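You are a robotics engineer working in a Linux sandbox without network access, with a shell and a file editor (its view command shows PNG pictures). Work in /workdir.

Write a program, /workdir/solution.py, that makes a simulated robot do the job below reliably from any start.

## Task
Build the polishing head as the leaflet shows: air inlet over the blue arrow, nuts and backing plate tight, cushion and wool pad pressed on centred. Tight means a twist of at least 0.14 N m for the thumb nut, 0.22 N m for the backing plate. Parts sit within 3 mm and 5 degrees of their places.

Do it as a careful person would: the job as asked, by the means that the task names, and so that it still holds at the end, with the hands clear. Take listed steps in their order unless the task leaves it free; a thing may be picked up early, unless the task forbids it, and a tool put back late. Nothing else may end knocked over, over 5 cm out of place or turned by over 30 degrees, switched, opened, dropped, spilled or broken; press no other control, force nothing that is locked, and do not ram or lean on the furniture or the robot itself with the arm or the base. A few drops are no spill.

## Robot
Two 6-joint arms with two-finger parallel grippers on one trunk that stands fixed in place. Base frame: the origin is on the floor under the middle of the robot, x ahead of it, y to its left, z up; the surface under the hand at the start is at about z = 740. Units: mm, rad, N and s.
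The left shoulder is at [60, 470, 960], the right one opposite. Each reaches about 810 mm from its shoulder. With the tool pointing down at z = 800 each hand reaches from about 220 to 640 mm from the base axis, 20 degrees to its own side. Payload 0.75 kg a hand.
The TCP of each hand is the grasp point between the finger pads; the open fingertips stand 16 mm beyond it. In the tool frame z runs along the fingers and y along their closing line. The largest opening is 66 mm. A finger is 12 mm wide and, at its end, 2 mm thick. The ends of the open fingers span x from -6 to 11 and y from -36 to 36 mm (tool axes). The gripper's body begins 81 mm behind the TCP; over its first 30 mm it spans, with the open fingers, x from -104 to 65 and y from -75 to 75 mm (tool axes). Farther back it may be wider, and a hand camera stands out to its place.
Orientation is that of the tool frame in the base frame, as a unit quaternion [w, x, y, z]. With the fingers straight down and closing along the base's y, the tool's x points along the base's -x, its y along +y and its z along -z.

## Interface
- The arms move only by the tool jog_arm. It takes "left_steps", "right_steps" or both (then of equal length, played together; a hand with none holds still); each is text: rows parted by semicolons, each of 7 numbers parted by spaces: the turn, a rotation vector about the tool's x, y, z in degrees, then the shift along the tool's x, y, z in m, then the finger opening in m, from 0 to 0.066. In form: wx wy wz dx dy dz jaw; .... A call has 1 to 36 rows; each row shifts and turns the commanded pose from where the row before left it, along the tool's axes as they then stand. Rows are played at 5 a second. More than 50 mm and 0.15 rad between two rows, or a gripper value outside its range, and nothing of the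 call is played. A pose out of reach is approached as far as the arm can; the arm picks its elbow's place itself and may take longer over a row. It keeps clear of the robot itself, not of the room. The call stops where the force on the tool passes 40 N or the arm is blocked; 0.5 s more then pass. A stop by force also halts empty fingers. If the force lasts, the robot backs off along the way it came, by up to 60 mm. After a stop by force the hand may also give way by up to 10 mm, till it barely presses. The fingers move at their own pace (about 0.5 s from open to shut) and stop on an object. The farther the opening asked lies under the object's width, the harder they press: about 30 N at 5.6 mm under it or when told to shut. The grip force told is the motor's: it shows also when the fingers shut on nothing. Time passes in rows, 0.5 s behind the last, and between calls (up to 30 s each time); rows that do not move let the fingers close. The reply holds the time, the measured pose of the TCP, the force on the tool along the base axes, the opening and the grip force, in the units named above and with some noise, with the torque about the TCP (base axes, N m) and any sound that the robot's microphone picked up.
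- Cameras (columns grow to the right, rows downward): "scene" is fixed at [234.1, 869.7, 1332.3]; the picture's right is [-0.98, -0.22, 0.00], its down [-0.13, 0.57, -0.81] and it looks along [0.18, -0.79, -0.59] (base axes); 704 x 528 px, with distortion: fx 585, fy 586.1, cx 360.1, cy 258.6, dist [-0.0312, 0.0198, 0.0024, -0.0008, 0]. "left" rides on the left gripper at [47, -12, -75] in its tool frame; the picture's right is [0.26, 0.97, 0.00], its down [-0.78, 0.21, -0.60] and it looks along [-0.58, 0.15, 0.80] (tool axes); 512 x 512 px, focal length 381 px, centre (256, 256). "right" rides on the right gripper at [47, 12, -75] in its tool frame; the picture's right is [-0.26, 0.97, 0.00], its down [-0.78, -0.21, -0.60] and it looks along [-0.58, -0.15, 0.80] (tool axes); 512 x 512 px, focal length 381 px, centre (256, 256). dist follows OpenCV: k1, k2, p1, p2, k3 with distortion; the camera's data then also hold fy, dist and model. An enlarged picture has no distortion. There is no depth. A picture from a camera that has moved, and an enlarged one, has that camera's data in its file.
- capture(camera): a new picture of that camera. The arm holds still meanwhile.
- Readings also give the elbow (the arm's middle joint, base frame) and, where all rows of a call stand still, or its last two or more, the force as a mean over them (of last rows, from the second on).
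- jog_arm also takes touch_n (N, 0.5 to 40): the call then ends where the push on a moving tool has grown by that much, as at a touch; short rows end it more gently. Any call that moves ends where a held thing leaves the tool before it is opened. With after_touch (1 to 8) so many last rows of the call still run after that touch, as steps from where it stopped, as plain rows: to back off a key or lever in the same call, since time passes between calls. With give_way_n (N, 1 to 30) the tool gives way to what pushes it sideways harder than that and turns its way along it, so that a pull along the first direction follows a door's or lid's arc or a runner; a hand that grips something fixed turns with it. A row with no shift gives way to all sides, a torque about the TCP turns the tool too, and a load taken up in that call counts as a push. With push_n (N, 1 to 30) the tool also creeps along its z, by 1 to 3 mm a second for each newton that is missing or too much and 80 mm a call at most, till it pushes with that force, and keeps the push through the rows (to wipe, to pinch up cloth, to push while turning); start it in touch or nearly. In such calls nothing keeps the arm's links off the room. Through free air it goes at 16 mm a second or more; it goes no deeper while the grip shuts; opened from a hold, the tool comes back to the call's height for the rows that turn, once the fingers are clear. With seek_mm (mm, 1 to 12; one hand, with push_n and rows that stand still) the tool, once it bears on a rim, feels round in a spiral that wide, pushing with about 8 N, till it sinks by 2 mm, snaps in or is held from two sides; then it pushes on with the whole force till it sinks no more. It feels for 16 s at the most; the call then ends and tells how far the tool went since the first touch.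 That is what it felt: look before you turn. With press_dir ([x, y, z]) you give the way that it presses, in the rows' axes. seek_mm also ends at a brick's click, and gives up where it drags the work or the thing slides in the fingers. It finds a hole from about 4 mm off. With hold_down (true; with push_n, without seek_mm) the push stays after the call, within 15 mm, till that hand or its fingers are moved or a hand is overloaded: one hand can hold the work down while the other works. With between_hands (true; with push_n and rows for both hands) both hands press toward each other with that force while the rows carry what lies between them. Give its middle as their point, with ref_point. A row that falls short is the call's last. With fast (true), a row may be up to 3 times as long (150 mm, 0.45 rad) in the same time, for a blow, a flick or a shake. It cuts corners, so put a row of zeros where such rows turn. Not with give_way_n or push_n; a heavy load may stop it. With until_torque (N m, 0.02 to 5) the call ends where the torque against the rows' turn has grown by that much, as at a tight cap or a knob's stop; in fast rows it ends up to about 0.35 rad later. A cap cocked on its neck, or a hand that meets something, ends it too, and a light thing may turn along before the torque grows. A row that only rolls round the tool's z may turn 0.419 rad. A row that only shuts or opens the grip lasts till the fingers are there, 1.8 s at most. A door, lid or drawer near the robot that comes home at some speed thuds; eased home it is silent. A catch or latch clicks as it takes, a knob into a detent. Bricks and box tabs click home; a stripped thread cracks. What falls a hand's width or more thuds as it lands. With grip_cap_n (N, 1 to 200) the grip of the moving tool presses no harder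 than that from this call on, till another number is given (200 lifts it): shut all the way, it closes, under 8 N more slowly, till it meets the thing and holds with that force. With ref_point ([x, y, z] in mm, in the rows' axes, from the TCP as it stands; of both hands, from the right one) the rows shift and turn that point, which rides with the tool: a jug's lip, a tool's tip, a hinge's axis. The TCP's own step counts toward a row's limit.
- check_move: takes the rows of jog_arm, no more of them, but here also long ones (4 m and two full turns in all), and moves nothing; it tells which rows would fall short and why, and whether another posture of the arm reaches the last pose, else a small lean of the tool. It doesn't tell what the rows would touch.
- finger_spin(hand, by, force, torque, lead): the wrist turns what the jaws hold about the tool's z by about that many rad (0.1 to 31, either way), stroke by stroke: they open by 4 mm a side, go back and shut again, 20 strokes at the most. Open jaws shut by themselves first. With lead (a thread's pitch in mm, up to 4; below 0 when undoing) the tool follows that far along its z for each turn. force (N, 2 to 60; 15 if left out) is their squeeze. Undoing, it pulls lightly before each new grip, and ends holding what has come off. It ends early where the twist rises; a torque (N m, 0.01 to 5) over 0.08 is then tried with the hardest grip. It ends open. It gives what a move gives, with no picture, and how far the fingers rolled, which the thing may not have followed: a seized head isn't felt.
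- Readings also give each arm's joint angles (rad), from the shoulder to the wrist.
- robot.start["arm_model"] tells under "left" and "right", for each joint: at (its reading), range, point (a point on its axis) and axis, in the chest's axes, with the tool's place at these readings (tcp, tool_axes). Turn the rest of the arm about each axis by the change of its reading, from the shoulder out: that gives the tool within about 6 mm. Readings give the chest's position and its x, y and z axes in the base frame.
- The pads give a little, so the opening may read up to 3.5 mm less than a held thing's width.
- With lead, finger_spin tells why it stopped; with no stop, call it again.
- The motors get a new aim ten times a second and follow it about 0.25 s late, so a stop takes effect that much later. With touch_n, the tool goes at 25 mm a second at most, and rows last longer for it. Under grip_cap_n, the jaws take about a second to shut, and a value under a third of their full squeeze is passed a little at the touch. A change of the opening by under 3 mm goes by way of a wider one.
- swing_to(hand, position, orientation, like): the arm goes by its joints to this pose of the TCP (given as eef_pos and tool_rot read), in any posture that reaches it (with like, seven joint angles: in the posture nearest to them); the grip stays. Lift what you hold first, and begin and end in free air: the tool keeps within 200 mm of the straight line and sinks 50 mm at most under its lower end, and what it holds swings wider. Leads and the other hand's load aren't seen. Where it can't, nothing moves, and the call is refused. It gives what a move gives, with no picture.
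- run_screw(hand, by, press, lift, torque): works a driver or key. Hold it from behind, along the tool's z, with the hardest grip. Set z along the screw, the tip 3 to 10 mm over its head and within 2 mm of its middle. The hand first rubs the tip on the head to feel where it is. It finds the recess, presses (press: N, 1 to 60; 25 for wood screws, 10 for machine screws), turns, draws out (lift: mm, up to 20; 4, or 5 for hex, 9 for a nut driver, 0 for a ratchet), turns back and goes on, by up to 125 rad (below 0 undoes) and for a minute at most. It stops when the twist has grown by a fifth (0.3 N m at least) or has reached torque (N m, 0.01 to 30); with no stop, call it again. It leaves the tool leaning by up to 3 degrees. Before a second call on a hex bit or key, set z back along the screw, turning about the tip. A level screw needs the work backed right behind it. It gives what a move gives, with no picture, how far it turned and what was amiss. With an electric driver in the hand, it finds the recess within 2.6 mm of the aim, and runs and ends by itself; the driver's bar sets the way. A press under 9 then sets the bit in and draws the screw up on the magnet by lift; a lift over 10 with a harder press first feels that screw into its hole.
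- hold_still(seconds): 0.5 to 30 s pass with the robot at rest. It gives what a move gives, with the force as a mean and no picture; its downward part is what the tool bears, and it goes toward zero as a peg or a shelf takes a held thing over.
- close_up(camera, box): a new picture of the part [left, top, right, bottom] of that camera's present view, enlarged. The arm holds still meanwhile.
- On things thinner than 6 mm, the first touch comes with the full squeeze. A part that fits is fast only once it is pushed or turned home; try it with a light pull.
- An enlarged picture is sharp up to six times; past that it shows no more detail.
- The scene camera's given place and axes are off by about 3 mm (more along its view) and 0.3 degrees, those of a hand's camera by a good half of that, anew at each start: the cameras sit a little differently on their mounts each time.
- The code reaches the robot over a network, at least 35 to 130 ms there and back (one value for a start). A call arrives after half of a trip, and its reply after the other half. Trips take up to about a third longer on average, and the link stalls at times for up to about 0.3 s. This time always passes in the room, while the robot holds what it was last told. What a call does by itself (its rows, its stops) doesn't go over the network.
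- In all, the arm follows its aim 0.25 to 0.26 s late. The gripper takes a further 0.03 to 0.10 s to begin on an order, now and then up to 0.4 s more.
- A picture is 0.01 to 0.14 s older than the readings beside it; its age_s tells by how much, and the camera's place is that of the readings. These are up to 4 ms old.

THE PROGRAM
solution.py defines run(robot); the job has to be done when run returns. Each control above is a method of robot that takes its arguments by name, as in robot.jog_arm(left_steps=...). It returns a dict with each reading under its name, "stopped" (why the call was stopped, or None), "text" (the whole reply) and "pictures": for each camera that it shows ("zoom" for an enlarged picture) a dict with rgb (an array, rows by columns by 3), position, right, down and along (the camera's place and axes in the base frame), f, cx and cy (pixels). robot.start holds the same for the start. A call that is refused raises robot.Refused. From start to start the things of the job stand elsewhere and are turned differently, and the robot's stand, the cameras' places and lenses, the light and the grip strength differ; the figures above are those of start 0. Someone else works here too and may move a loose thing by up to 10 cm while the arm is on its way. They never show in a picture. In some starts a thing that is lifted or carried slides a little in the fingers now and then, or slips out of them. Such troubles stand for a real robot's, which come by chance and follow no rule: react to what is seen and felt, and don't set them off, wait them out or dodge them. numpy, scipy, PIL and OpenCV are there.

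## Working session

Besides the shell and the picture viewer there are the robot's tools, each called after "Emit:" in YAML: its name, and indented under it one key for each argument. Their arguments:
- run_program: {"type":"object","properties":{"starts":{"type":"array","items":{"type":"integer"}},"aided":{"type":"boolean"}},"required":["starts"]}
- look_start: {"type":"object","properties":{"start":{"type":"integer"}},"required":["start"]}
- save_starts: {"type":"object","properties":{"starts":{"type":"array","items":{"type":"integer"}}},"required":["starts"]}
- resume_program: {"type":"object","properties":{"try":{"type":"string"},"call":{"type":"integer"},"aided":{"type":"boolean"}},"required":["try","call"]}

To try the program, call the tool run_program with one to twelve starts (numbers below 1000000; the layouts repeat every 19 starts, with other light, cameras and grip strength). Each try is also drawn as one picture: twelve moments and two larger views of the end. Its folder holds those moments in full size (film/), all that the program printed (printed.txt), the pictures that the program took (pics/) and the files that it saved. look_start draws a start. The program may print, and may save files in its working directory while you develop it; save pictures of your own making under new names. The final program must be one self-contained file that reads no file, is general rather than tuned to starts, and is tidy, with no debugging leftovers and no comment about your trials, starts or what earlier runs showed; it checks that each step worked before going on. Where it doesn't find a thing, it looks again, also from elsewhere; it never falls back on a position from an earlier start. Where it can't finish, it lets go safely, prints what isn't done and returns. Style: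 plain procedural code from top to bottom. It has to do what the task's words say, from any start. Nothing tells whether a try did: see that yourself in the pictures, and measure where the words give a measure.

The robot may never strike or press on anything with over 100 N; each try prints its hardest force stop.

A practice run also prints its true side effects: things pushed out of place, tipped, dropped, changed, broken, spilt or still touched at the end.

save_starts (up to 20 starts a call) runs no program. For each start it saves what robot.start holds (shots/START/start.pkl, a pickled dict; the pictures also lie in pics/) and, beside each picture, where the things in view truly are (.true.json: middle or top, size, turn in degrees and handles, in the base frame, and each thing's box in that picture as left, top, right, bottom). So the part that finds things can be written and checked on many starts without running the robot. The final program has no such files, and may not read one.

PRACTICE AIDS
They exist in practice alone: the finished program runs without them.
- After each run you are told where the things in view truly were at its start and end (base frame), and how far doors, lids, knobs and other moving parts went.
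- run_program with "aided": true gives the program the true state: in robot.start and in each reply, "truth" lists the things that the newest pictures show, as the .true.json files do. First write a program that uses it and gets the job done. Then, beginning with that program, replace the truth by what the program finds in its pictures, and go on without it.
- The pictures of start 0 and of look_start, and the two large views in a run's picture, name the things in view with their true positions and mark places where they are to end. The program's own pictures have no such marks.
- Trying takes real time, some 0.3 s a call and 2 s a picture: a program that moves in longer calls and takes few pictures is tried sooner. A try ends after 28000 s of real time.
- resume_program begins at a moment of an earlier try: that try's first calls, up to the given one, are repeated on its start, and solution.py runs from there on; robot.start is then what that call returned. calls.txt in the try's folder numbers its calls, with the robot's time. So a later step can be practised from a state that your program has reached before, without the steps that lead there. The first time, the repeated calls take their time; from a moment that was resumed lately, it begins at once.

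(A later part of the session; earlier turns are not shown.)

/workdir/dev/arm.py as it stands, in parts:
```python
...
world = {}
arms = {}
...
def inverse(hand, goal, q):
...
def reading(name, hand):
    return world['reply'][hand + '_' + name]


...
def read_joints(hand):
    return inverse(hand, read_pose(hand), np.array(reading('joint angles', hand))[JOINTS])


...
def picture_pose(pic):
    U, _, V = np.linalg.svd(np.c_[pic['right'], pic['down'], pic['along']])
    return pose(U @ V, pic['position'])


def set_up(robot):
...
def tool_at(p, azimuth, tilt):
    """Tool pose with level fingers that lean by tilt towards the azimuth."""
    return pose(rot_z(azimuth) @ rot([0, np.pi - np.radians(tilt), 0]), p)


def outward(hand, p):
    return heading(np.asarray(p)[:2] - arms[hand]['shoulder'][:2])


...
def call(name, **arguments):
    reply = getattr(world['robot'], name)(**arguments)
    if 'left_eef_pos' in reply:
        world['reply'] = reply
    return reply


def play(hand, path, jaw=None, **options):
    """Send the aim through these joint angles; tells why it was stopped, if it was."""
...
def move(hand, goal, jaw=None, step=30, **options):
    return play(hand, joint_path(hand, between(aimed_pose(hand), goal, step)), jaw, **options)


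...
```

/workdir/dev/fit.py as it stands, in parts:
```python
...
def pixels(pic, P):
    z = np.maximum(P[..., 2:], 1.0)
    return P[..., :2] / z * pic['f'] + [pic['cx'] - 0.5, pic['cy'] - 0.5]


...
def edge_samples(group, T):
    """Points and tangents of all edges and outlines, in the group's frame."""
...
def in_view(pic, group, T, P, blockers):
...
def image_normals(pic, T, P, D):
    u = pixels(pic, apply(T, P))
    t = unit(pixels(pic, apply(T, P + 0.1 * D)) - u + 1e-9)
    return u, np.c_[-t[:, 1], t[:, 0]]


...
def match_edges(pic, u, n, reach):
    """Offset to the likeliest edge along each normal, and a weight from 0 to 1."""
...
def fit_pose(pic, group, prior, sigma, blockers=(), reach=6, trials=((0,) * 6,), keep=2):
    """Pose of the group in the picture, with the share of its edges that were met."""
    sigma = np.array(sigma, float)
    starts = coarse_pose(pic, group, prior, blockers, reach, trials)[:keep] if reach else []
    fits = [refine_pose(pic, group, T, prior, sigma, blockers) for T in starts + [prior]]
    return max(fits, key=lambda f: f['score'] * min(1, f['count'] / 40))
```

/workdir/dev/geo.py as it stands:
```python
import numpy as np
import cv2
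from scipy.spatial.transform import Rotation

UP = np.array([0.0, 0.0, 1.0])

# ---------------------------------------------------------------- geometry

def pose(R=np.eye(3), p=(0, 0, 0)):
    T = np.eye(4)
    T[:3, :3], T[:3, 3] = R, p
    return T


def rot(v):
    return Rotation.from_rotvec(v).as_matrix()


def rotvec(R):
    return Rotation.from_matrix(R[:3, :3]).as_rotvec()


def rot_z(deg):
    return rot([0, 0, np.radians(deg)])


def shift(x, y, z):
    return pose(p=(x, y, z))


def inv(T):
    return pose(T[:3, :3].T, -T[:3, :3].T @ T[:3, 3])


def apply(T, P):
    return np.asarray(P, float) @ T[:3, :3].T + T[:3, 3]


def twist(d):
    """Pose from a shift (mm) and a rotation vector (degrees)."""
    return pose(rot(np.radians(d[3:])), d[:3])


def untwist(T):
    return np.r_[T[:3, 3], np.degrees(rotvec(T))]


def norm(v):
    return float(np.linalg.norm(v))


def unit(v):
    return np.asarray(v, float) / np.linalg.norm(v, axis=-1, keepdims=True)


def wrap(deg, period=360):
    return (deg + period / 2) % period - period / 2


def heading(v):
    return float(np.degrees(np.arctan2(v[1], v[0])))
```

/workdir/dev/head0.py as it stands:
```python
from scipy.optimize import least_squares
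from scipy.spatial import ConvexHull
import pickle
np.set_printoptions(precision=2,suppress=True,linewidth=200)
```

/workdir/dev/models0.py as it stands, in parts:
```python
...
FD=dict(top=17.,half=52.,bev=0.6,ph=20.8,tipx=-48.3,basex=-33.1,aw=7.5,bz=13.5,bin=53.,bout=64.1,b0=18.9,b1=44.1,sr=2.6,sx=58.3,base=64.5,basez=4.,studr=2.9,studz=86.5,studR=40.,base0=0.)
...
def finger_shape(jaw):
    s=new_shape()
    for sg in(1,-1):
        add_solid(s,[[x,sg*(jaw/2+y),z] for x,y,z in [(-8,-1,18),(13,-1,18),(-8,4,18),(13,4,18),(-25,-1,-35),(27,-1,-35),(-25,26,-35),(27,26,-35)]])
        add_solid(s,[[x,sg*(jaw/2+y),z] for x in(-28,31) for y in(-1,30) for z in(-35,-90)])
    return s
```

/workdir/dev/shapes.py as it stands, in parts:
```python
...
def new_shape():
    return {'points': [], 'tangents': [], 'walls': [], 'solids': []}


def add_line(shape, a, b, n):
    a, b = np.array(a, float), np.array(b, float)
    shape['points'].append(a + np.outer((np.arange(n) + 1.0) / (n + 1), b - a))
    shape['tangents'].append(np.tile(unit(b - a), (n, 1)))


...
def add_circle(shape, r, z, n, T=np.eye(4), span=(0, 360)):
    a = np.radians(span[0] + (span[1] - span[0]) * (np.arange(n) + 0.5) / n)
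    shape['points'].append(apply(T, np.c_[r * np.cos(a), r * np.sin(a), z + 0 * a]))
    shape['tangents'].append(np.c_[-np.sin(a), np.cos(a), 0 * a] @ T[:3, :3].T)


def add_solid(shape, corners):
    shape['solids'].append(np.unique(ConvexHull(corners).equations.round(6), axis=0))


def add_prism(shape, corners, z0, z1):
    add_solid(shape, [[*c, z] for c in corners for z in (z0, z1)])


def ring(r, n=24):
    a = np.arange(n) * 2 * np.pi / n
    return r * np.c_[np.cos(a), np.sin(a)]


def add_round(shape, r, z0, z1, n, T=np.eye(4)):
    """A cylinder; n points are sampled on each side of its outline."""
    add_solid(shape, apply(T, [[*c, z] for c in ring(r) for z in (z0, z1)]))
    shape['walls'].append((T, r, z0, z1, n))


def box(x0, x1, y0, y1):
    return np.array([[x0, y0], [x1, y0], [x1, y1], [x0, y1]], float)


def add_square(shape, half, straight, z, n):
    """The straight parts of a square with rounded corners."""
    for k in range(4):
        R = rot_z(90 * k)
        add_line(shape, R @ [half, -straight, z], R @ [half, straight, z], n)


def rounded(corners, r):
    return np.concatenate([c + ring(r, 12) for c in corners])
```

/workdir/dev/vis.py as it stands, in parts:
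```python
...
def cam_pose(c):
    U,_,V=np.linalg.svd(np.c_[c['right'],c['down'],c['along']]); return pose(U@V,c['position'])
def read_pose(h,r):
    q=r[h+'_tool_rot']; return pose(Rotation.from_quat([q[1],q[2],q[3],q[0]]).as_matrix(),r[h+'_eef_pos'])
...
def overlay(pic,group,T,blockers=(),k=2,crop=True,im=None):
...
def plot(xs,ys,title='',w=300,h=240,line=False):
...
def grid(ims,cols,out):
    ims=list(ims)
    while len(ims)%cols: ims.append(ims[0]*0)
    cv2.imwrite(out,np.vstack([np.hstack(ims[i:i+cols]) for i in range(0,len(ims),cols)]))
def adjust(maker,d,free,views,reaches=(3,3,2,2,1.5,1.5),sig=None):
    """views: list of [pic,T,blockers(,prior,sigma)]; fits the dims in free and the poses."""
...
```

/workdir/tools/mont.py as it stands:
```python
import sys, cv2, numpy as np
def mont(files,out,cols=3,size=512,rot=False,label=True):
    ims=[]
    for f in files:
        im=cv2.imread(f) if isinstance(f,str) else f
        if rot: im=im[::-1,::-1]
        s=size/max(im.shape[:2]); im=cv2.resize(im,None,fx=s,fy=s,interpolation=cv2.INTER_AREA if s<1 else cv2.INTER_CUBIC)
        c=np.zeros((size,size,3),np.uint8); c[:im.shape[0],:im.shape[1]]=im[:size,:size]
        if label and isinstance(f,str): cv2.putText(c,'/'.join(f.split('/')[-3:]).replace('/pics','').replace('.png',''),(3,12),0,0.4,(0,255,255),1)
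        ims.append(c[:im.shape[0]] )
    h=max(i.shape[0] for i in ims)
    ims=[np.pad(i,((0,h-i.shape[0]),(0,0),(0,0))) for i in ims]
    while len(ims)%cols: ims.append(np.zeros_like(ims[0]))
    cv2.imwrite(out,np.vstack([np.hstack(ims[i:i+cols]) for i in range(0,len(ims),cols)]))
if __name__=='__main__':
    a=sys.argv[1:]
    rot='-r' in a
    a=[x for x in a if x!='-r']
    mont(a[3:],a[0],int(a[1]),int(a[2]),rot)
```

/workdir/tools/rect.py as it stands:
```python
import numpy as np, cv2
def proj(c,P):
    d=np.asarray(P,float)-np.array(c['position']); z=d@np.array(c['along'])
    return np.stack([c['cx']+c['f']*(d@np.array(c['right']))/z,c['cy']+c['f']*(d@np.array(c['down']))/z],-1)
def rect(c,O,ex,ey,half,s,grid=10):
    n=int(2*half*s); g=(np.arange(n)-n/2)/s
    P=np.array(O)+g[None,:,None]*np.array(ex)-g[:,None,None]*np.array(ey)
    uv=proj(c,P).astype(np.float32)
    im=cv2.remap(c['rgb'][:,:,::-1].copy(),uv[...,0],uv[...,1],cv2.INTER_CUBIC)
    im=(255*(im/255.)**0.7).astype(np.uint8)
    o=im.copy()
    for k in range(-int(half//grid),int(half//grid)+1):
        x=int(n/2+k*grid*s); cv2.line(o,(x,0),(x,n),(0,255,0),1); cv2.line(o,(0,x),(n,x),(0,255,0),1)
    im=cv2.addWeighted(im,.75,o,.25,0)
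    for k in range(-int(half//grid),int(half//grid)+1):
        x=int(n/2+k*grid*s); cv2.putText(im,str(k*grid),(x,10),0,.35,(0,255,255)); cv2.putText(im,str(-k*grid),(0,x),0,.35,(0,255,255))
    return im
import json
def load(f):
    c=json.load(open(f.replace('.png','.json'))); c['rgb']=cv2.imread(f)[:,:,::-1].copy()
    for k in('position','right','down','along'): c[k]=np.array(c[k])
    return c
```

```bash
cd /workdir; cat > dev/models1.py <<'E'
SIDEWAYS = pose(rot([0, np.pi / 2, 0]))
MD=dict(fh=19.,fz=7.,br=22.3,bz=60.,nr=11.3,nz=79.,nb=1.,sr=4.,sz=96.5,iz=22.,cr=7.,cx=27.,ir=5.5,ix=39.5)
def motor_shape(d=MD):
    s=new_shape()
    add_prism(s,rounded(box(-d['fh']+3,d['fh']-3,-d['fh']+3,d['fh']-3),3),0,d['fz'])
    add_square(s,d['fh'],16,0.5,8)
    add_round(s,d['br'],d['fz'],d['bz'],20); add_circle(s,d['br'],d['bz'],48)
    add_round(s,d['nr'],d['bz'],d['nz']-d['nb'],8); add_circle(s,d['nr'],d['bz'],24); add_circle(s,d['nr'],d['nz']-d['nb'],32)
    add_round(s,d['sr'],d['nz'],d['sz'],8); add_circle(s,d['sr'],d['sz'],12)
    I=shift(0,0,d['iz'])@SIDEWAYS
    add_round(s,d['cr'],21,d['cx'],3,I); add_circle(s,d['cr'],d['cx'],16,I)
    add_round(s,d['ir'],d['cx'],d['ix'],8,I); add_circle(s,d['ir'],d['ix'],20,I)
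    return s
CD=dict(R=40.,cr=10.5,t=7.,hr=4.,br=16.5,bz=19.,ir=12.,bev=.7)
def clamp_shape(d=CD):
    s=new_shape(); H=ring(d['R'],3)
    add_prism(s,rounded(H,d['cr']-.4),0,d['t'])
    for k in range(3):
        R=rot_z(120*k); C=pose(R)@shift(d['R'],0,0)
        for z,r in((0,d['cr']),(d['t'],d['cr']-d['bev'])):
            add_line(s,R@[-d['R']/2-r,-34.6,z],R@[-d['R']/2-r,34.6,z],22)
            add_circle(s,r-.15,z,8,C,(-60,60))
        add_circle(s,d['hr'],d['t'],12,C)
    add_round(s,d['br'],d['t'],d['bz'],4); add_circle(s,d['br'],d['t'],32); add_circle(s,d['br']-d['bev']/2,d['bz'],40); add_circle(s,d['ir'],d['bz'],32)
    return s
GD=dict(r=29.,z0=4.,z=17.,ri=26.5,hr=4.5,hz=2.5)
def guard_shape(d=GD):
    s=new_shape()
    add_round(s,d['r'],d['z0'],d['z'],5); add_circle(s,d['r'],d['z'],64); add_circle(s,d['ri'],d['z'],64); add_circle(s,d['r'],d['z0'],64)
    return s
ND=dict(r=9.8,z=14.,b=.9,hr=3.3,b0=.9)
def nut_shape(d=ND):
    s=new_shape()
    add_round(s,d['r'],d['b0'],d['z']-d['b'],10); add_circle(s,d['r']-d['b'],d['z'],40); add_circle(s,d['r'],d['b0'],40); add_circle(s,d['hr'],d['z'],20)
    return s
PD=dict(r=25.9,z=30.,z0=18.,b=.7,sr=10.8)
def plate_shape(d=PD):
    s=new_shape()
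    add_round(s,d['r'],d['z0'],d['z']-d['b'],6); add_circle(s,d['r']-d['b'],d['z'],72); add_circle(s,d['r'],d['z0'],72)
    add_round(s,d['sr'],0,d['z0'],6); add_circle(s,d['sr'],0,24)
    return s
UD=dict(r=26.,z=12.,b=.4,z0=0.)
def cushion_shape(d=UD):
    s=new_shape()
    add_round(s,d['r'],d['z0'],d['z']-d['b'],6); add_circle(s,d['r']-d['b'],d['z'],72); add_circle(s,d['r'],d['z0'],72)
    return s
E
sed -i "s/'kin0')/'kin0','models1')/" dev/vis.py
cat > /tmp/t5.py <<'E'
exec(open('dev/vis.py').read())
D=pickle.load(open('runs/006_start15/data.pkl','rb'))+pickle.load(open('runs/006_start2/data.pkl','rb'))
from collections import Counter
print(Counter(d[0] for d in D))
ims=[]
for name,mk,dd,fixed in(('flange',flange_shape,FD,('studR','basez','bev')),('air motor',motor_shape,MD,('sz','nb')),('clamp flange',clamp_shape,CD,('R',)),('splash guard',guard_shape,GD,('r','z','hr','hz')),('thumb nut',nut_shape,ND,('z',)),('backing plate',plate_shape,PD,('z',)),('foam cushion',cushion_shape,UD,('r','z'))):
    V=[]
    for d in D:
        if d[0]!=name: continue
        bl=[(finger_shape(66),inv(d[4]))]; sg=[1.5,1.5,1,.3,.3,2]
        f=fit_pose(d[1],[(mk(dd),np.eye(4))],d[2],sg,bl,reach=4)
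        V.append([d[1],f['pose'],bl,d[2],np.array(sg)/2])
    if not V: continue
    print(name,len(V)); e=adjust(mk,dd,[k for k in dd if k not in fixed],V,(5,5,4,3,3,2,2,1.5))
    print('  ',np.mean([untwist(inv(v[3])@v[1]) for v in V],0),np.std([untwist(inv(v[3])@v[1]) for v in V],0))
    for v in (V[0],V[len(V)//2-1]): ims.append(overlay(v[0],[(mk(e),np.eye(4))],v[1],v[2],k=1))
mont(ims[2:],'/tmp/p1.png',4,420)
E
python3 /tmp/t5.py
```

```text
Counter({'air motor': 16, 'backing plate': 16, 'flange': 15, 'thumb nut': 11, 'foam cushion': 11, 'finger': 10, 'clamp flange': 8, 'splash guard': 8, 'small wool pad': 8})
flange 15
{'top': 17.41, 'half': 52.15, 'ph': 20.56, 'tipx': -48.63, 'basex': -33.07, 'aw': 7.76, 'bz': 13.37, 'bin': 53.21, 'bout': 64.01, 'b0': 18.97, 'b1': 44.06, 'sr': 2.89, 'sx': 58.29, 'base': 64.62, 'studr': 2.91, 'studz': 86.34, 'base0': -0.38}
   [ 0.06 -0.   -0.03  0.01 -0.01  0.  ] [0.13 0.08 0.21 0.1  0.03 0.02]
air motor 16
{'fh': 18.85, 'fz': 7.0, 'br': 22.28, 'bz': 59.38, 'nr': 11.41, 'nz': 79.0, 'sr': 3.91, 'iz': 22.53, 'cr': 6.85, 'cx': 27.2, 'ir': 5.41, 'ix': 39.89}
   [-0.6  -0.31 -0.45  0.01 -0.03  0.3 ] [0.54 0.67 0.33 0.05 0.13 1.2 ]
clamp flange 8
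{'cr': 10.57, 't': 5.95, 'hr': 3.64, 'br': 16.74, 'bz': 18.88, 'ir': 11.83, 'bev': 0.61}
   [-0.29  0.51 -0.16  0.03 -0.06  0.02] [0.39 0.42 0.94 0.07 0.25 0.12]
splash guard 8
{'z0': 4.99, 'ri': 26.37}
   [ 0.37 -0.59  0.16 -0.05 -0.05 -0.  ] [0.22 0.45 0.83 0.1  0.06 0.  ]
thumb nut 11
{'r': 9.89, 'b': 0.7, 'hr': 3.32, 'b0': 1.21}
   [0.07 0.04 0.16 0.   0.   0.  ] [0.37 0.85 0.46 0.02 0.02 0.  ]
backing plate 16
{'r': 25.7, 'z0': 18.84, 'b': 0.74, 'sr': 10.43}
   [ 0.4  -0.66  0.06  0.08  0.01 -0.  ] [0.59 0.45 0.55 0.08 0.09 0.  ]
foam cushion 11
{'b': 0.55, 'z0': 1.13}
   [ 0.31 -0.59 -0.42 -0.01 -0.05  0.  ] [0.4  0.57 0.52 0.03 0.06 0.  ]
```

View /tmp/p1.png

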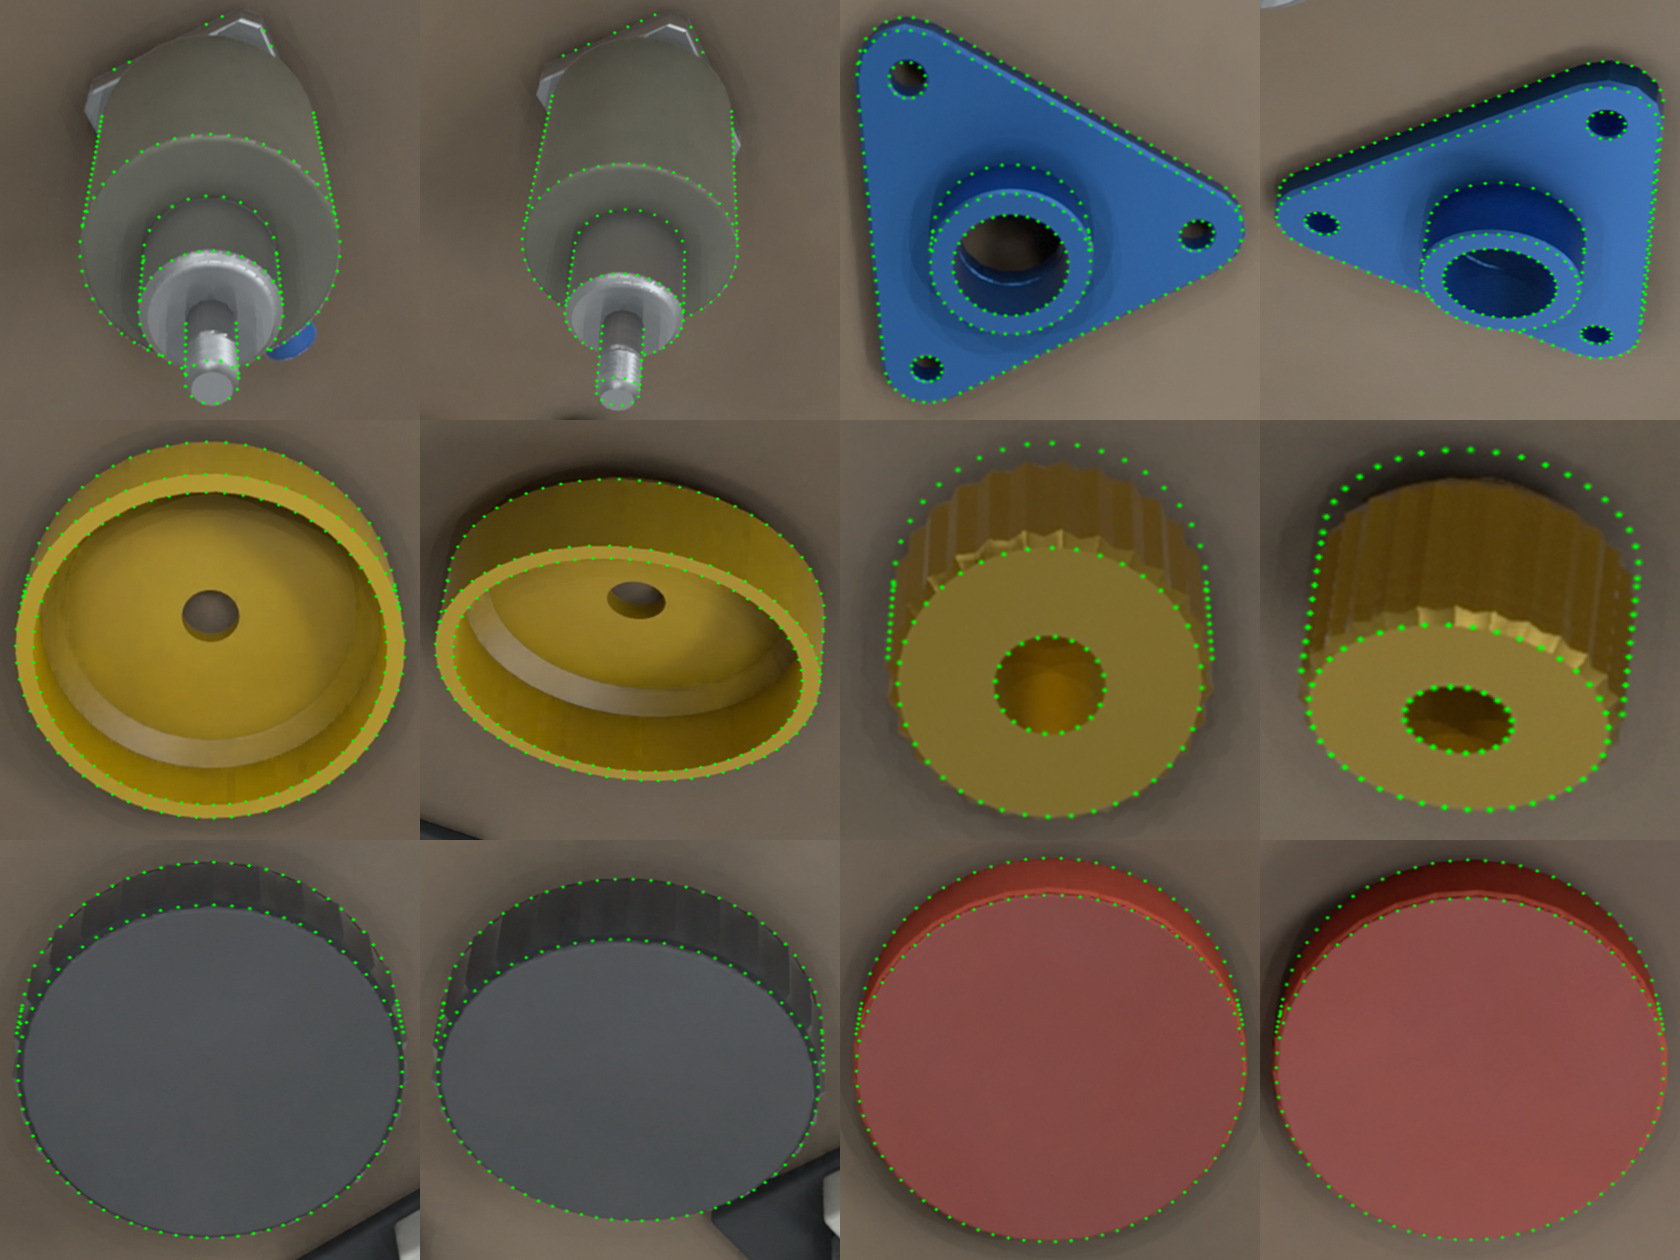

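```bash
cd /workdir; python3 - <<'E'
import re
s=open('dev/models1.py').read()
s=re.sub(r"MD=dict\(.*\)","MD=dict(fh=18.9,fz=7.,br=22.3,bz=59.4,nr=11.4,nz=78.5,nb=1.,sr=3.9,sz=97.,tr=3.2,iz=22.5,cr=6.85,cx=27.2,ir=5.4,ix=39.9,f0=.5)",s)
s=s.replace("add_circle(s,d['sr'],d['sz'],12)","add_circle(s,d['tr'],d['sz'],12)").replace("16,0.5,8)","15,d['f0'],8); add_square(s,d['fh']-.3,15,d['fz'],12)").replace("add_round(s,d['sr'],d['nz'],d['sz'],8)","add_round(s,d['sr'],d['nz'],d['sz']-.8,8)")
s=re.sub(r"CD=dict\(.*\)","CD=dict(R=40.,cr=10.55,t=6.,hr=3.65,br=16.75,bz=18.9,ir=11.85,bev=.6)",s)
s=re.sub(r"GD=dict\(.*\)","GD=dict(r=29.,z0=5.,z=17.,ri=26.4,hr=4.5,hz=2.5)",s)
s=re.sub(r"ND=dict\(.*\)","ND=dict(r=9.8,z=14.,b=.75,hr=3.3,b0=3.5)",s)
s=re.sub(r"PD=dict\(.*\)","PD=dict(r=25.7,z=30.,z0=18.8,b=.7,sr=10.5)",s)
s=re.sub(r"UD=dict\(.*\)","UD=dict(r=26.,z=12.,b=.55,z0=1.1)",s)
open('dev/models1.py','w').write(s)
s=open('/tmp/t5.py').read()
s=s.replace("    V=[]\n","    V=[]\n    if name not in('air motor','thumb nut'): continue\n").replace("(V[0],V[len(V)//2-1])","(V[3],V[-3],V[-5])").replace("mont(ims[2:],'/tmp/p1.png',4,420)","""
from rect import rect
for d in D:
    if d[0]=='finger' and d[2]>60:
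        C=d[4]; c={**d[1],'position':C[:3,3],'right':C[:3,0],'down':C[:3,1],'along':C[:3,2]}; print(d[2])
        sg=1 if d[3]=='left' else -1
        ims.append(rect(c,[0,sg*d[2]/2,-15],[1,0,0],[0,0,-1],40,5.25,5))
mont(ims,'/tmp/p2.png',4,420)""")
open('/tmp/t5.py','w').write(s)
E
python3 /tmp/t5.py
```

```text
Counter({'air motor': 16, 'backing plate': 16, 'flange': 15, 'thumb nut': 11, 'foam cushion': 11, 'finger': 10, 'clamp flange': 8, 'splash guard': 8, 'small wool pad': 8})
air motor 16
{'fh': 19.08, 'fz': 5.97, 'br': 22.44, 'bz': 57.78, 'nr': 11.49, 'nz': 77.52, 'sr': 3.94, 'tr': 2.99, 'iz': 21.59, 'cr': 6.89, 'cx': 27.83, 'ir': 5.45, 'ix': 40.29, 'f0': -1.06}
   [-0.6  -0.33  0.11 -0.   -0.04 -0.05] [0.33 0.35 0.29 0.06 0.12 1.15]
thumb nut 11
{'r': 9.9, 'b': 0.7, 'hr': 3.32, 'b0': 4.0}
   [ 0.07  0.04  0.16 -0.   -0.    0.  ] [0.37 0.85 0.45 0.02 0.02 0.  ]
65.9
66.0
```

View /tmp/p2.png

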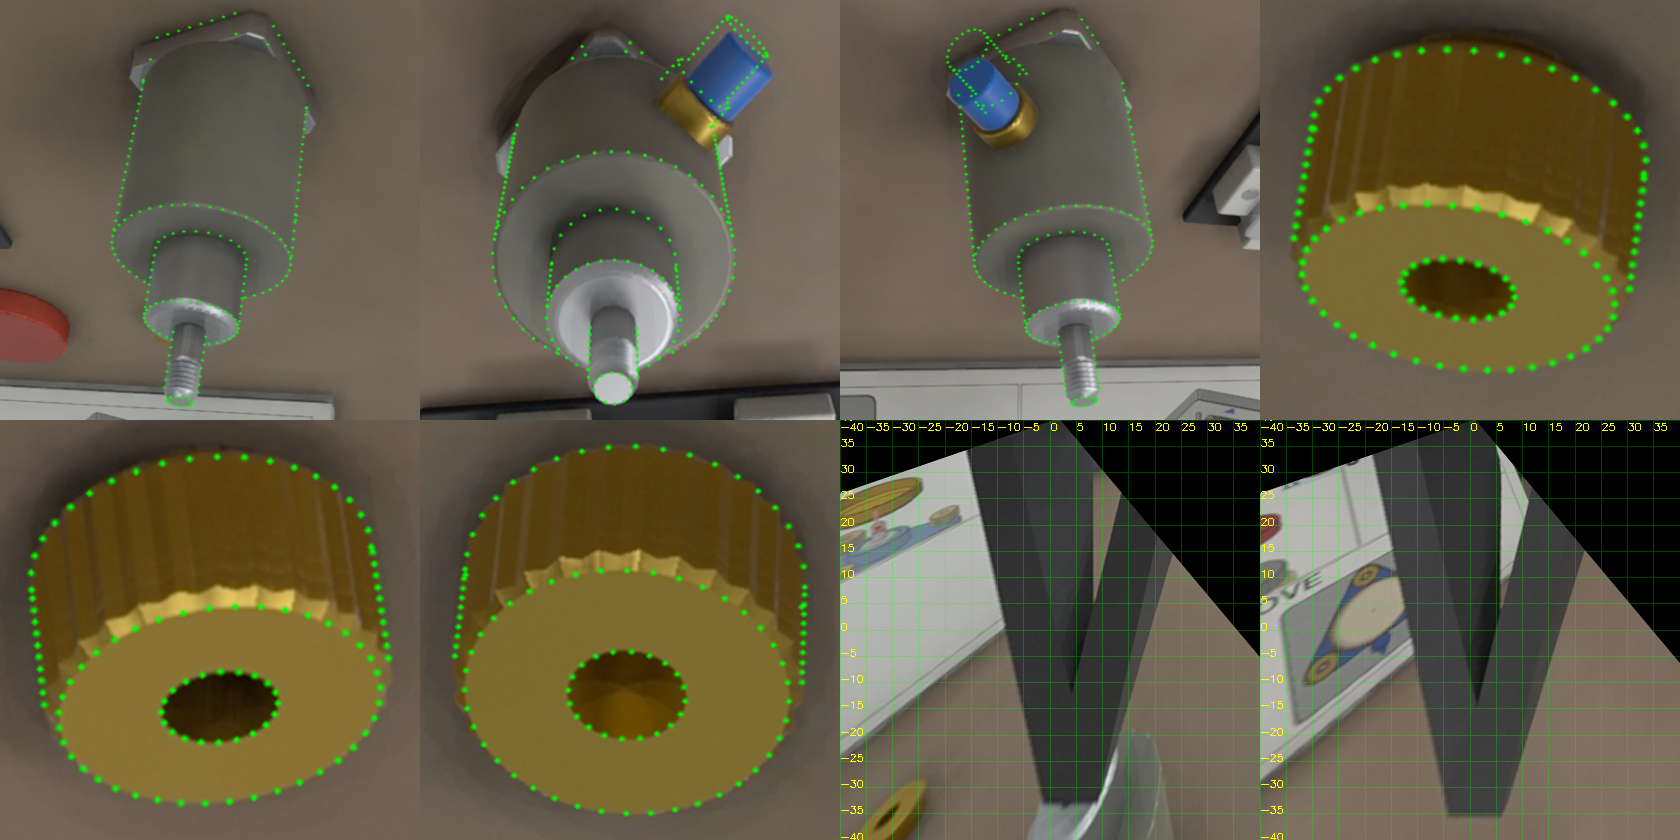

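```bash
cd /workdir; python3 - <<'E'
import re
s=open('dev/models1.py').read()
s=re.sub(r"MD=dict\(.*\)","MD=dict(fh=19.,fz=6.5,br=22.45,bz=57.8,nr=11.5,nz=77.6,nb=1.,sr=3.95,sz=97.,tr=3.,iz=29.,cr=6.9,cx=27.8,ir=5.45,ix=39.8,f0=1.5)",s)
s=re.sub(r"ND=dict\(.*\)","ND=dict(r=9.9,z=14.,b=.7,hr=3.3,b0=4.)",s)
s+='''
GF=dict(xa=-4.,xb=6.5,t=2.,sa=.22,sb=.29,ox=.29,oy=.4,gap=0.,lean=0.,zt=16.,xo=6.5)
def fingers(d=GF,jaw=66):
    s=new_shape()
    for sg in(1,-1):
        y=jaw/2+d['gap']; L=48; zt=d['zt']
        a0,b0,o0=[d['xa'],sg*y,zt],[d['xb'],sg*y,zt],[d['xo'],sg*(y+d['t']),zt]
        a1,b1,o1=[d['xa']-L*d['sa'],sg*(y+L*d['lean']),zt-L],[d['xb']+L*d['sb'],sg*(y+L*d['lean']),zt-L],[d['xo']+L*d['ox'],sg*(y+d['t']+L*d['oy']),zt-L]
        add_line(s,a0,b0,12); add_line(s,a0,a1,24); add_line(s,b0,b1,24); add_line(s,o0,o1,24); add_line(s,b0,o0,4)
        add_solid(s,[a0,b0,o0,a1,b1,o1,[a0[0],o0[1],zt],[a1[0],o1[1],zt-L]])
    return s
'''
open('dev/models1.py','w').write(s)
E
cat > /tmp/t6.py <<'E'
exec(open('dev/vis.py').read())
D=pickle.load(open('runs/006_start15/data.pkl','rb'))+pickle.load(open('runs/006_start2/data.pkl','rb'))
V=[];ims=[]
for d in D:
    if d[0]!='air motor': continue
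    bl=[(finger_shape(66),inv(d[4]))]; sg=[1.5,1.5,1,.3,.3,2]
    f=fit_pose(d[1],[(motor_shape(),np.eye(4))],d[2],sg,bl,reach=4); V.append([d[1],f['pose'],bl,d[2],np.array(sg)/2])
e=adjust(motor_shape,MD,[k for k in MD if k not in('sz','nb')],V,(5,5,4,3,3,2,2,1.5))
for v in (V[3],V[-3],V[-5]): ims.append(overlay(v[0],[(motor_shape(e),np.eye(4))],v[1],v[2],k=1))
V=[]
for st in range(19):
    s=pickle.load(open('shots/%d/start.pkl'%st,'rb'))
    for h in('left','right'):
        pic=s['pictures'][h]; T=inv(cam_pose(pic))@read_pose(h,s)
        f=fit_pose(pic,[(fingers(),np.eye(4))],T,[2,2,2,.2,.2,.2],reach=6)
        V.append([pic,f['pose'],[],T,np.array([2,2,2,.25,.25,.25])])
e=adjust(fingers,GF,['xa','xb','t','sa','sb','ox','oy','xo','lean'],V,(5,5,4,3,3,2,2,1.5))
d=np.array([untwist(inv(v[3])@v[1]) for v in V]); print(d.mean(0),d.std(0),np.abs(d).max(0))
for v in V[:2]: ims.append(overlay(v[0],[(fingers(e),np.eye(4))],v[1],k=1,crop=False))
for d in D:
    if d[0]!='finger': continue
    G=[(fingers(e,d[2]),np.eye(4))]
    f=fit_pose(d[1],G,inv(d[4]),[2,2,2,.2,.2,.2],reach=6,trials=[(x,0,-1.6*x,0,0,0) for x in(-2,0,2)]); print(d[2],'%.2f'%f['score'],untwist(d[4]@f['pose']))
    if d[3]=='right' and d[2]<40: ims.append(overlay(d[1],G,f['pose'],k=1,crop=False))
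mont(ims,'/tmp/p3.png',4,420)
E
python3 /tmp/t6.py
```

```text
{'fh': 18.85, 'fz': 6.12, 'br': 22.44, 'bz': 57.72, 'nr': 11.49, 'nz': 77.5, 'sr': 3.94, 'tr': 3.0, 'iz': 29.86, 'cr': 7.09, 'cx': 28.0, 'ir': 5.95, 'ix': 39.83, 'f0': 0.24}
{'xa': -1.87, 'xb': 8.49, 't': 2.17, 'sa': 0.14, 'sb': 0.31, 'ox': 0.29, 'oy': 0.4, 'xo': 6.7, 'lean': -0.05}
[ 0.14 -0.12  0.78 -0.09 -0.    0.12] [1.22 1.15 1.26 0.18 0.2  0.22] [2.85 2.55 3.17 0.48 0.53 0.55]
65.9 0.67 [ 1.51 -1.08 -0.63  0.06  0.07 -0.12]
49.9 0.53 [ 1.96 -1.11 -0.65  0.03 -0.09 -0.02]
35.1 0.39 [ 1.71 -0.7   1.09  0.07 -0.06  0.  ]
20.0 0.23 [ 0.1  -0.99  0.15  0.05  0.06 -0.05]
8.0 0.35 [ 0.53 -0.52  0.22  0.01  0.08 -0.03]
66.0 0.59 [-1.5   0.9   2.61 -0.05 -0.1  -0.  ]
50.1 0.46 [-1.1   0.87  2.74 -0.05 -0.09 -0.01]
35.0 0.49 [-0.71  0.83  2.6  -0.17 -0.05 -0.03]
20.1 0.18 [ 0.84  1.48  0.76 -0.02 -0.03 -0.  ]
8.1 0.34 [ 1.17  1.33  0.41  0.04  0.01 -0.01]
```

View /tmp/p3.png

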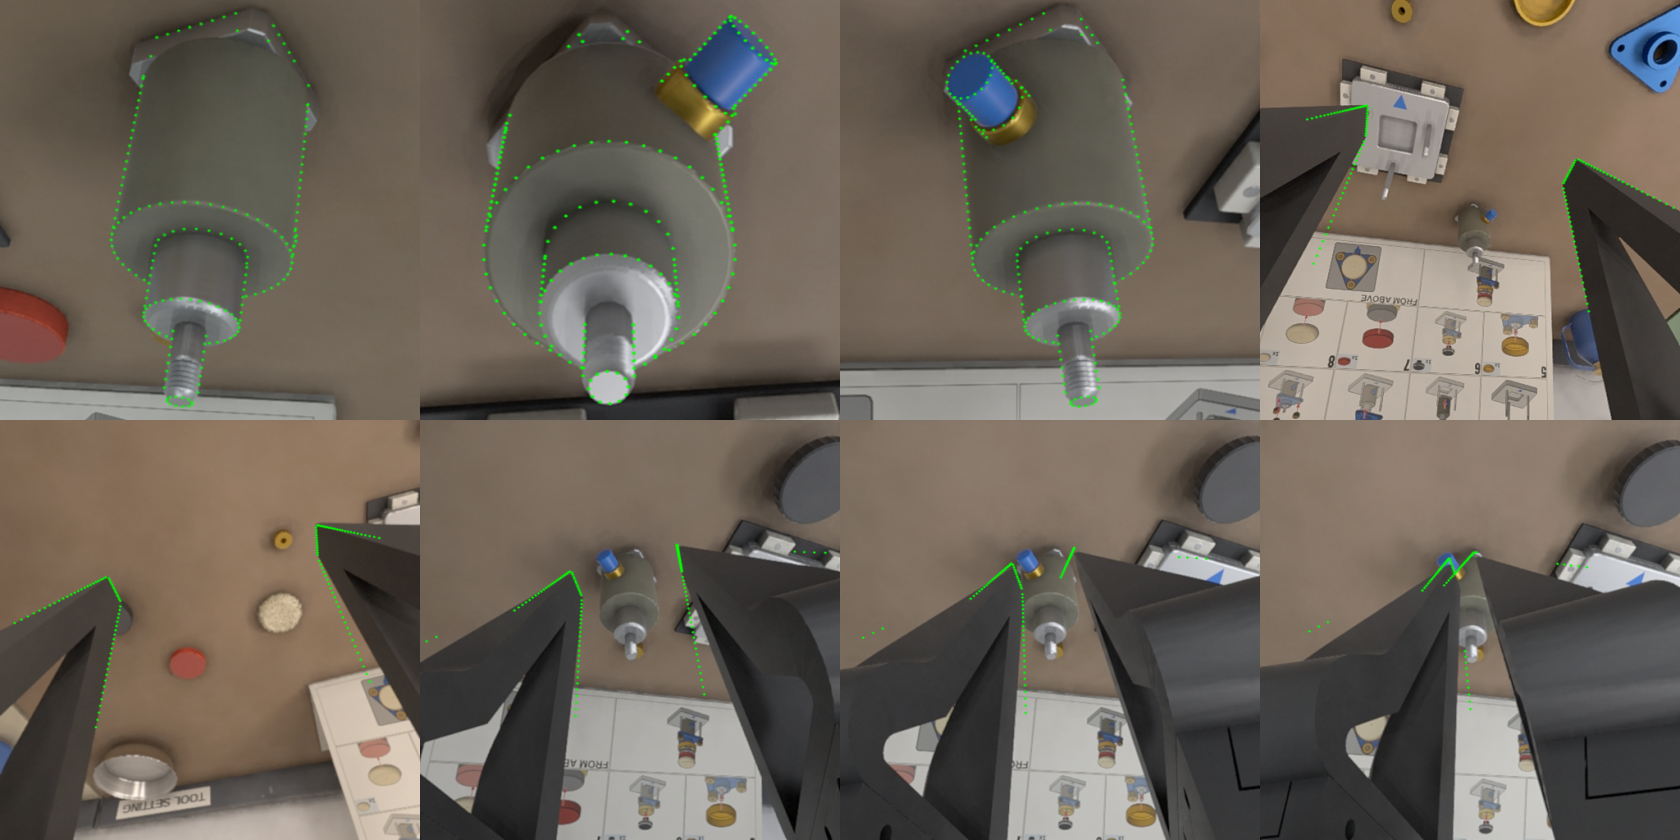

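```bash
cd /workdir; sed -i "s/^MD=dict(.*/MD=dict(fh=18.9,fz=6.1,br=22.45,bz=57.7,nr=11.5,nz=77.5,nb=1.,sr=3.95,sz=97.,tr=3.,iz=29.9,cr=7.1,cx=28.,ir=5.95,ix=39.85,f0=.3)/" dev/models1.py
cat > /tmp/t7.py <<'E'
exec(open('dev/vis.py').read())
from scipy.optimize import least_squares
DD=[[d for d in pickle.load(open('runs/006_start%d/data.pkl'%s,'rb')) if d[0]=='finger'] for s in(15,2)]
V=[]
for k,D in enumerate(DD):
    for d in D[:3]: V.append((d[1],d[2],inv(d[4]),k))
for st in range(19):
    s=pickle.load(open('shots/%d/start.pkl'%st,'rb'))
    for h in('left','right'):
        pic=s['pictures'][h]; V.append((pic,s[h+'_grip_width'],inv(cam_pose(pic))@read_pose(h,s),V[-1][3]+1))
N=V[-1][3]+1
for init in (dict(lean=.06,xa=-3,xb=8,xo=8,t=2.,sa=.2,sb=.3,ox=.3,oy=.45),):
    e={**GF,**init}; free=['xa','xb','t','sa','sb','ox','oy','xo','lean','gap']; X=np.zeros((N,6))
    for reach in(14,12,10,8,6,4,3,2,2):
        H=np.zeros((10+6*N,)*2); g=np.zeros(10+6*N); sc=[]
        for pic,jaw,T0,k in V:
            T=T0@twist(X[k]); G=[(fingers(e,jaw),np.eye(4))]; P,Dn=edge_samples(G,T); ok=in_view(pic,G,T,P,[]); P,Dn=P[ok],Dn[ok]
            u,n=image_normals(pic,T,P,Dn); off,w=match_edges(pic,u,n,reach); w=w/(1+(off/(reach/2.5))**2)/reach**2; sc.append(np.mean(abs(off)<.7))
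            A=[((pixels(pic,apply(T,edge_samples([(fingers({**e,f:e[f]+.001},jaw),np.eye(4))],T)[0][ok]))-u)*n).sum(1)/.001 for f in free]
            A+=[((pixels(pic,apply(T@twist(d),P))-u)*n).sum(1)/.01 for d in np.eye(6)*.01]; A=np.array(A).T
            I=np.r_[np.arange(10),10+6*k+np.arange(6)]; H[np.ix_(I,I)]+=A.T@(w[:,None]*A); g[I]+=A.T@(w*off)
        pr=np.r_[np.ones(10)*.1,np.tile(1/np.array([1.5,1.5,1.5,.2,.2,.2])**2,N)]
        x=np.linalg.solve(H+np.diag(pr),g-pr*np.r_[np.zeros(10),X.ravel()])
        for f,v in zip(free,x): e[f]+=v
        X+=x[10:].reshape(-1,6)
    print({k:round(float(v),3) for k,v in e.items()},np.mean(sc)); print(X[:2],X.mean(0),X.std(0))
ims=[overlay(d[1],[(fingers(e,d[2]),np.eye(4))],inv(d[4])@twist(X[1]),k=1,crop=False) for d in DD[1][:4]]
mont(ims,'/tmp/p4.png',4,420)
E
python3 /tmp/t7.py
```

```text
{'xa': -1.45, 'xb': 8.887, 't': 1.132, 'sa': 0.352, 'sb': 0.28, 'ox': -0.055, 'oy': 1.616, 'gap': -0.107, 'lean': 0.095, 'zt': 16.0, 'xo': 7.864} 0.8071098602047674
[[ 1.66 -1.24 -0.84 -0.11 -0.01  0.18]
 [-1.66  0.97  2.43  0.01 -0.08 -0.14]] [-0.   -0.1   0.13 -0.   -0.    0.01] [1.41 1.11 1.9  0.06 0.04 0.07]
```

View /tmp/p4.png

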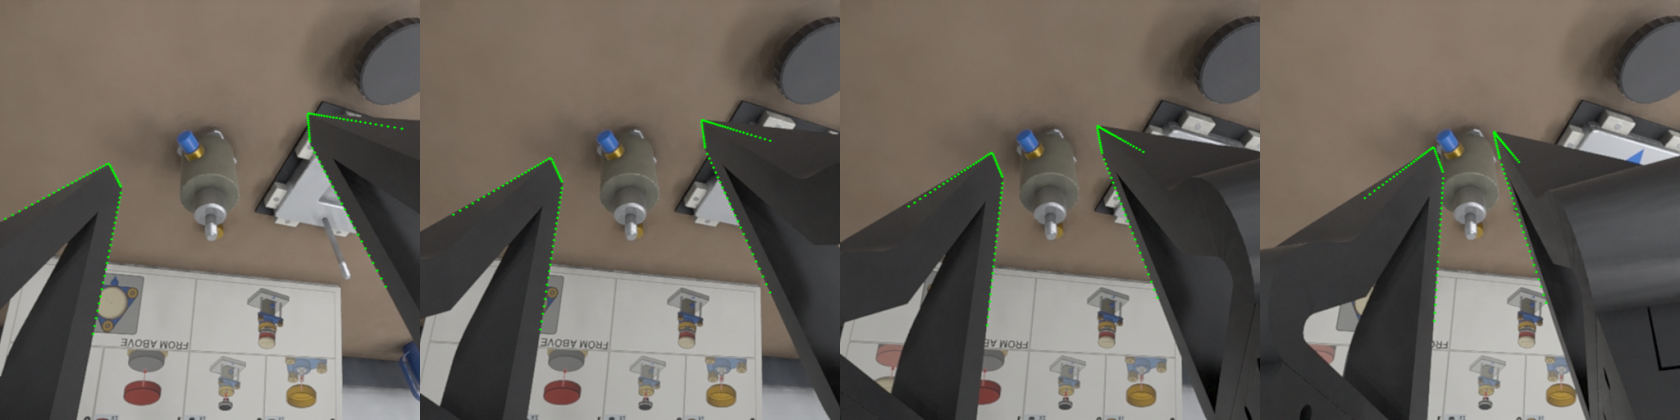

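```bash
cd /workdir; sed -i "s/^GF=dict(.*/GF=dict(xa=-1.45,xb=8.9,t=2.,sa=.352,sb=.28,ox=.28,oy=.5,gap=-.1,lean=.095,zt=16.,xo=8.9)/" dev/models1.py
sed -i "s/for init in (dict(.*/for init in (dict(oy=.45),dict(oy=.6)):/; s/for reach in(14,12,10,8,6,4,3,2,2)/for reach in(8,6,4,3,2,2)/; s/np.r_\[np.ones(10)\*.1,/np.r_[[1,1,1,100,100,3000,100,10,100,1],/" /tmp/t7.py; python3 /tmp/t7.py
cat > /tmp/t8.py <<'E'
exec(open('dev/vis.py').read()); from scipy.optimize import least_squares; exec(open('dev/arm.py').read())
class Rb: pass
ims=[]
for st,h in((0,'left'),(1,'right'),(4,'left')):
    rb=Rb(); rb.start=pickle.load(open('shots/%d/start.pkl'%st,'rb')); set_up(rb)
    L=pickle.load(open('runs/004_start%d/log.pkl'%st,'rb')); Q=[];LAG=[];LAG0=[]
    for i,l in enumerate(L):
        if l[0]=='hold_still':
            world['reply']=l[2]; q=read_joints(h); qc=inverse(h,l[3][h],q); Q.append(qc); LAG.append(qc-q)
            world['reply']=L[i-1][2]; LAG0.append(qc-read_joints(h))
    Q=np.array(Q);LAG=np.array(LAG)*1000; LAG0=np.array(LAG0)*1000; d=np.diff(Q,axis=0)
    for j in range(6): ims.append(plot([d[:,j]]*2,[LAG[1:,j],LAG0[1:,j]],'start %d joint %d'%(st,j+1),270,200))
grid(ims,6,'/tmp/p5.png')
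E
python3 /tmp/t8.py
```

```text
{'xa': -1.308, 'xb': 8.947, 't': 3.388, 'sa': 0.352, 'sb': 0.283, 'ox': 0.237, 'oy': 0.662, 'gap': -0.225, 'lean': 0.095, 'zt': 16.0, 'xo': 7.982} 0.6565897166687318
[[ 0.38 -0.4   0.77 -0.02 -0.05 -0.19]
 [-1.57  1.03  2.01  0.03 -0.15 -0.16]] [-0.03 -0.03  0.02  0.   -0.   -0.01] [0.87 0.75 1.35 0.05 0.04 0.08]
{'xa': -1.299, 'xb': 8.953, 't': 1.966, 'sa': 0.353, 'sb': 0.283, 'ox': 0.271, 'oy': 0.751, 'gap': -0.227, 'lean': 0.095, 'zt': 16.0, 'xo': 8.094} 0.6598016748834464
[[ 0.38 -0.33  1.02 -0.03 -0.06 -0.13]
 [-1.58  1.03  2.01  0.02 -0.13 -0.14]] [-0.04 -0.02  0.02 -0.   -0.   -0.  ] [0.82 0.74 1.31 0.04 0.04 0.06]
```

View /tmp/p5.png

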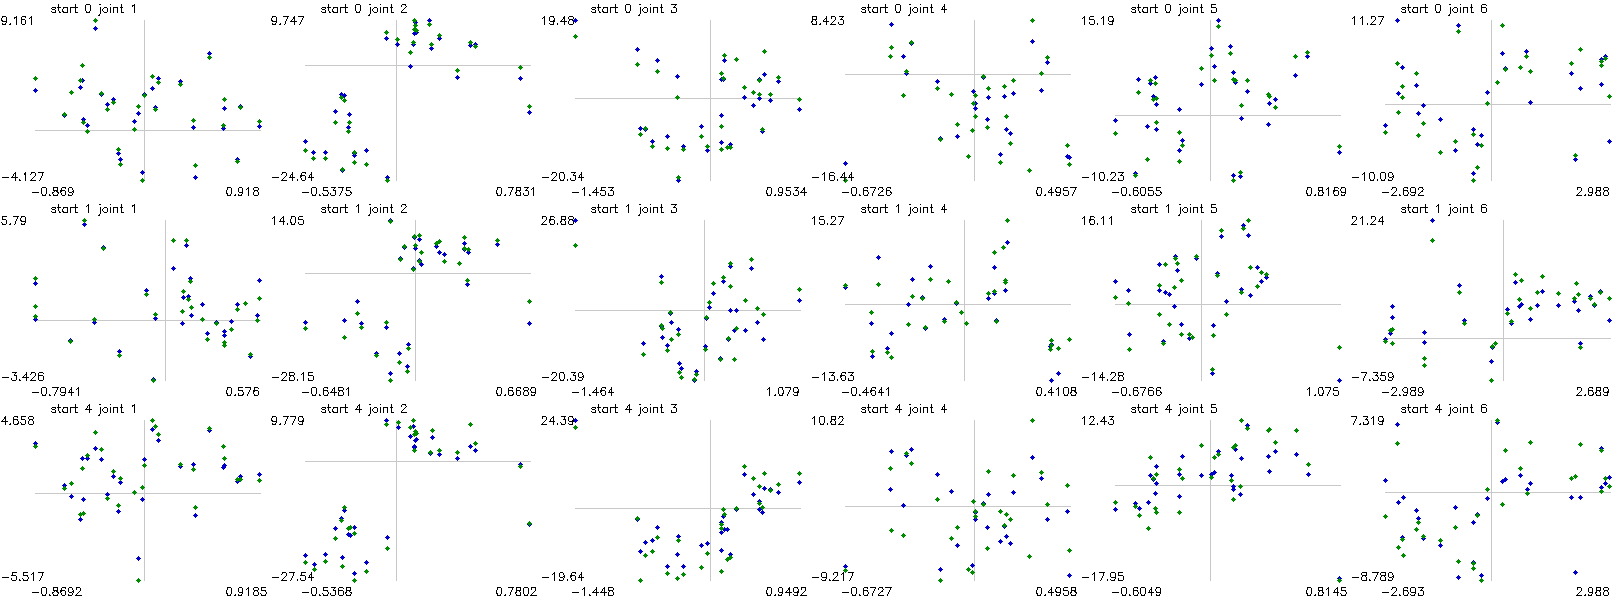

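```bash
cd /workdir; cat > dev/e4.py <<'E'
def fine(h):
    pic=call('close_up',camera=h,box=[200,200,300,300])['pictures']['zoom']
    return inverse(h,picture_pose(pic)@inv(arms[h]['eye']),read_joints(h))
def run(robot):
    set_up(robot); h='left'; out=[]
    for p,tilt in(([470,150,900],0),([520,40,900],28)):
        move(h,tool_at(p,outward(h,p),tilt)); q0=arms[h]['aim'].copy(); R=[]
        st=np.array([1.2,2.5,2.5,2,2,2])*1e-3
        for k in list(range(0,13))+list(range(12,-15,-1))+list(range(-14,6)):
            play(h,[q0+st*k]); R.append((arms[h]['aim']-q0,fine(h)-q0,reading('force',h),reading('torque',h)))
        out.append(R)
    pickle.dump(out,open('data.pkl','wb'))
E
cd dev; cat geo.py head0.py shapes.py fit.py models0.py arm.py e4.py > ../solution.py
```

```text
(no output)
```

Emit:
run_program:
  starts: [5]

```text
start 5: the program ran to its end; ended at 99 s after 242 calls; force stops 0; side effects: none; picture: runs/007_start5/film.png
truly, at the start (base frame, mm): air motor middle [300.0, 241.0, 788.0], turned 54.0 degrees; clamp flange middle [313.0, 72.0, 749.0], turned -138.0 degrees; splash guard middle [457.0, 356.0, 748.0], turned -54.0 degrees; thumb nut middle [522.0, -140.0, 747.0], turned 135.0 degrees; thumb nut middle [568.0, -79.0, 747.0], turned 174.0 degrees; thumb nut middle [528.0, -93.0, 747.0], turned 30.0 degrees; backing plate middle [590.0, -204.0, 755.0], turned 122.0 degrees; foam cushion middle [480.0, -454.0, 746.0], turned -87.0 degrees; small wool pad middle [380.0, -105.0, 749.0], turned 113.0 degrees; mounting flange middle [490.0, 20.0, 786.0], turned -90.0 degrees; leaflet middle [772.0, 93.0, 873.0], turned -80.0 degrees
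truly, at the end (base frame, mm): air motor middle [300.0, 241.0, 788.0], turned 54.0 degrees; clamp flange middle [313.0, 72.0, 749.0], turned -138.0 degrees; splash guard middle [457.0, 356.0, 748.0], turned -54.0 degrees; thumb nut middle [522.0, -140.0, 747.0], turned 135.0 degrees; thumb nut middle [568.0, -79.0, 747.0], turned 174.0 degrees; thumb nut middle [528.0, -93.0, 747.0], turned 30.0 degrees; backing plate middle [590.0, -204.0, 755.0], turned 122.0 degrees; foam cushion middle [480.0, -454.0, 746.0], turned -87.0 degrees; small wool pad middle [380.0, -105.0, 749.0], turned 113.0 degrees; mounting flange middle [490.0, 20.0, 786.0], turned -90.0 degrees; leaflet middle [772.0, 93.0, 873.0], turned -80.0 degrees
```

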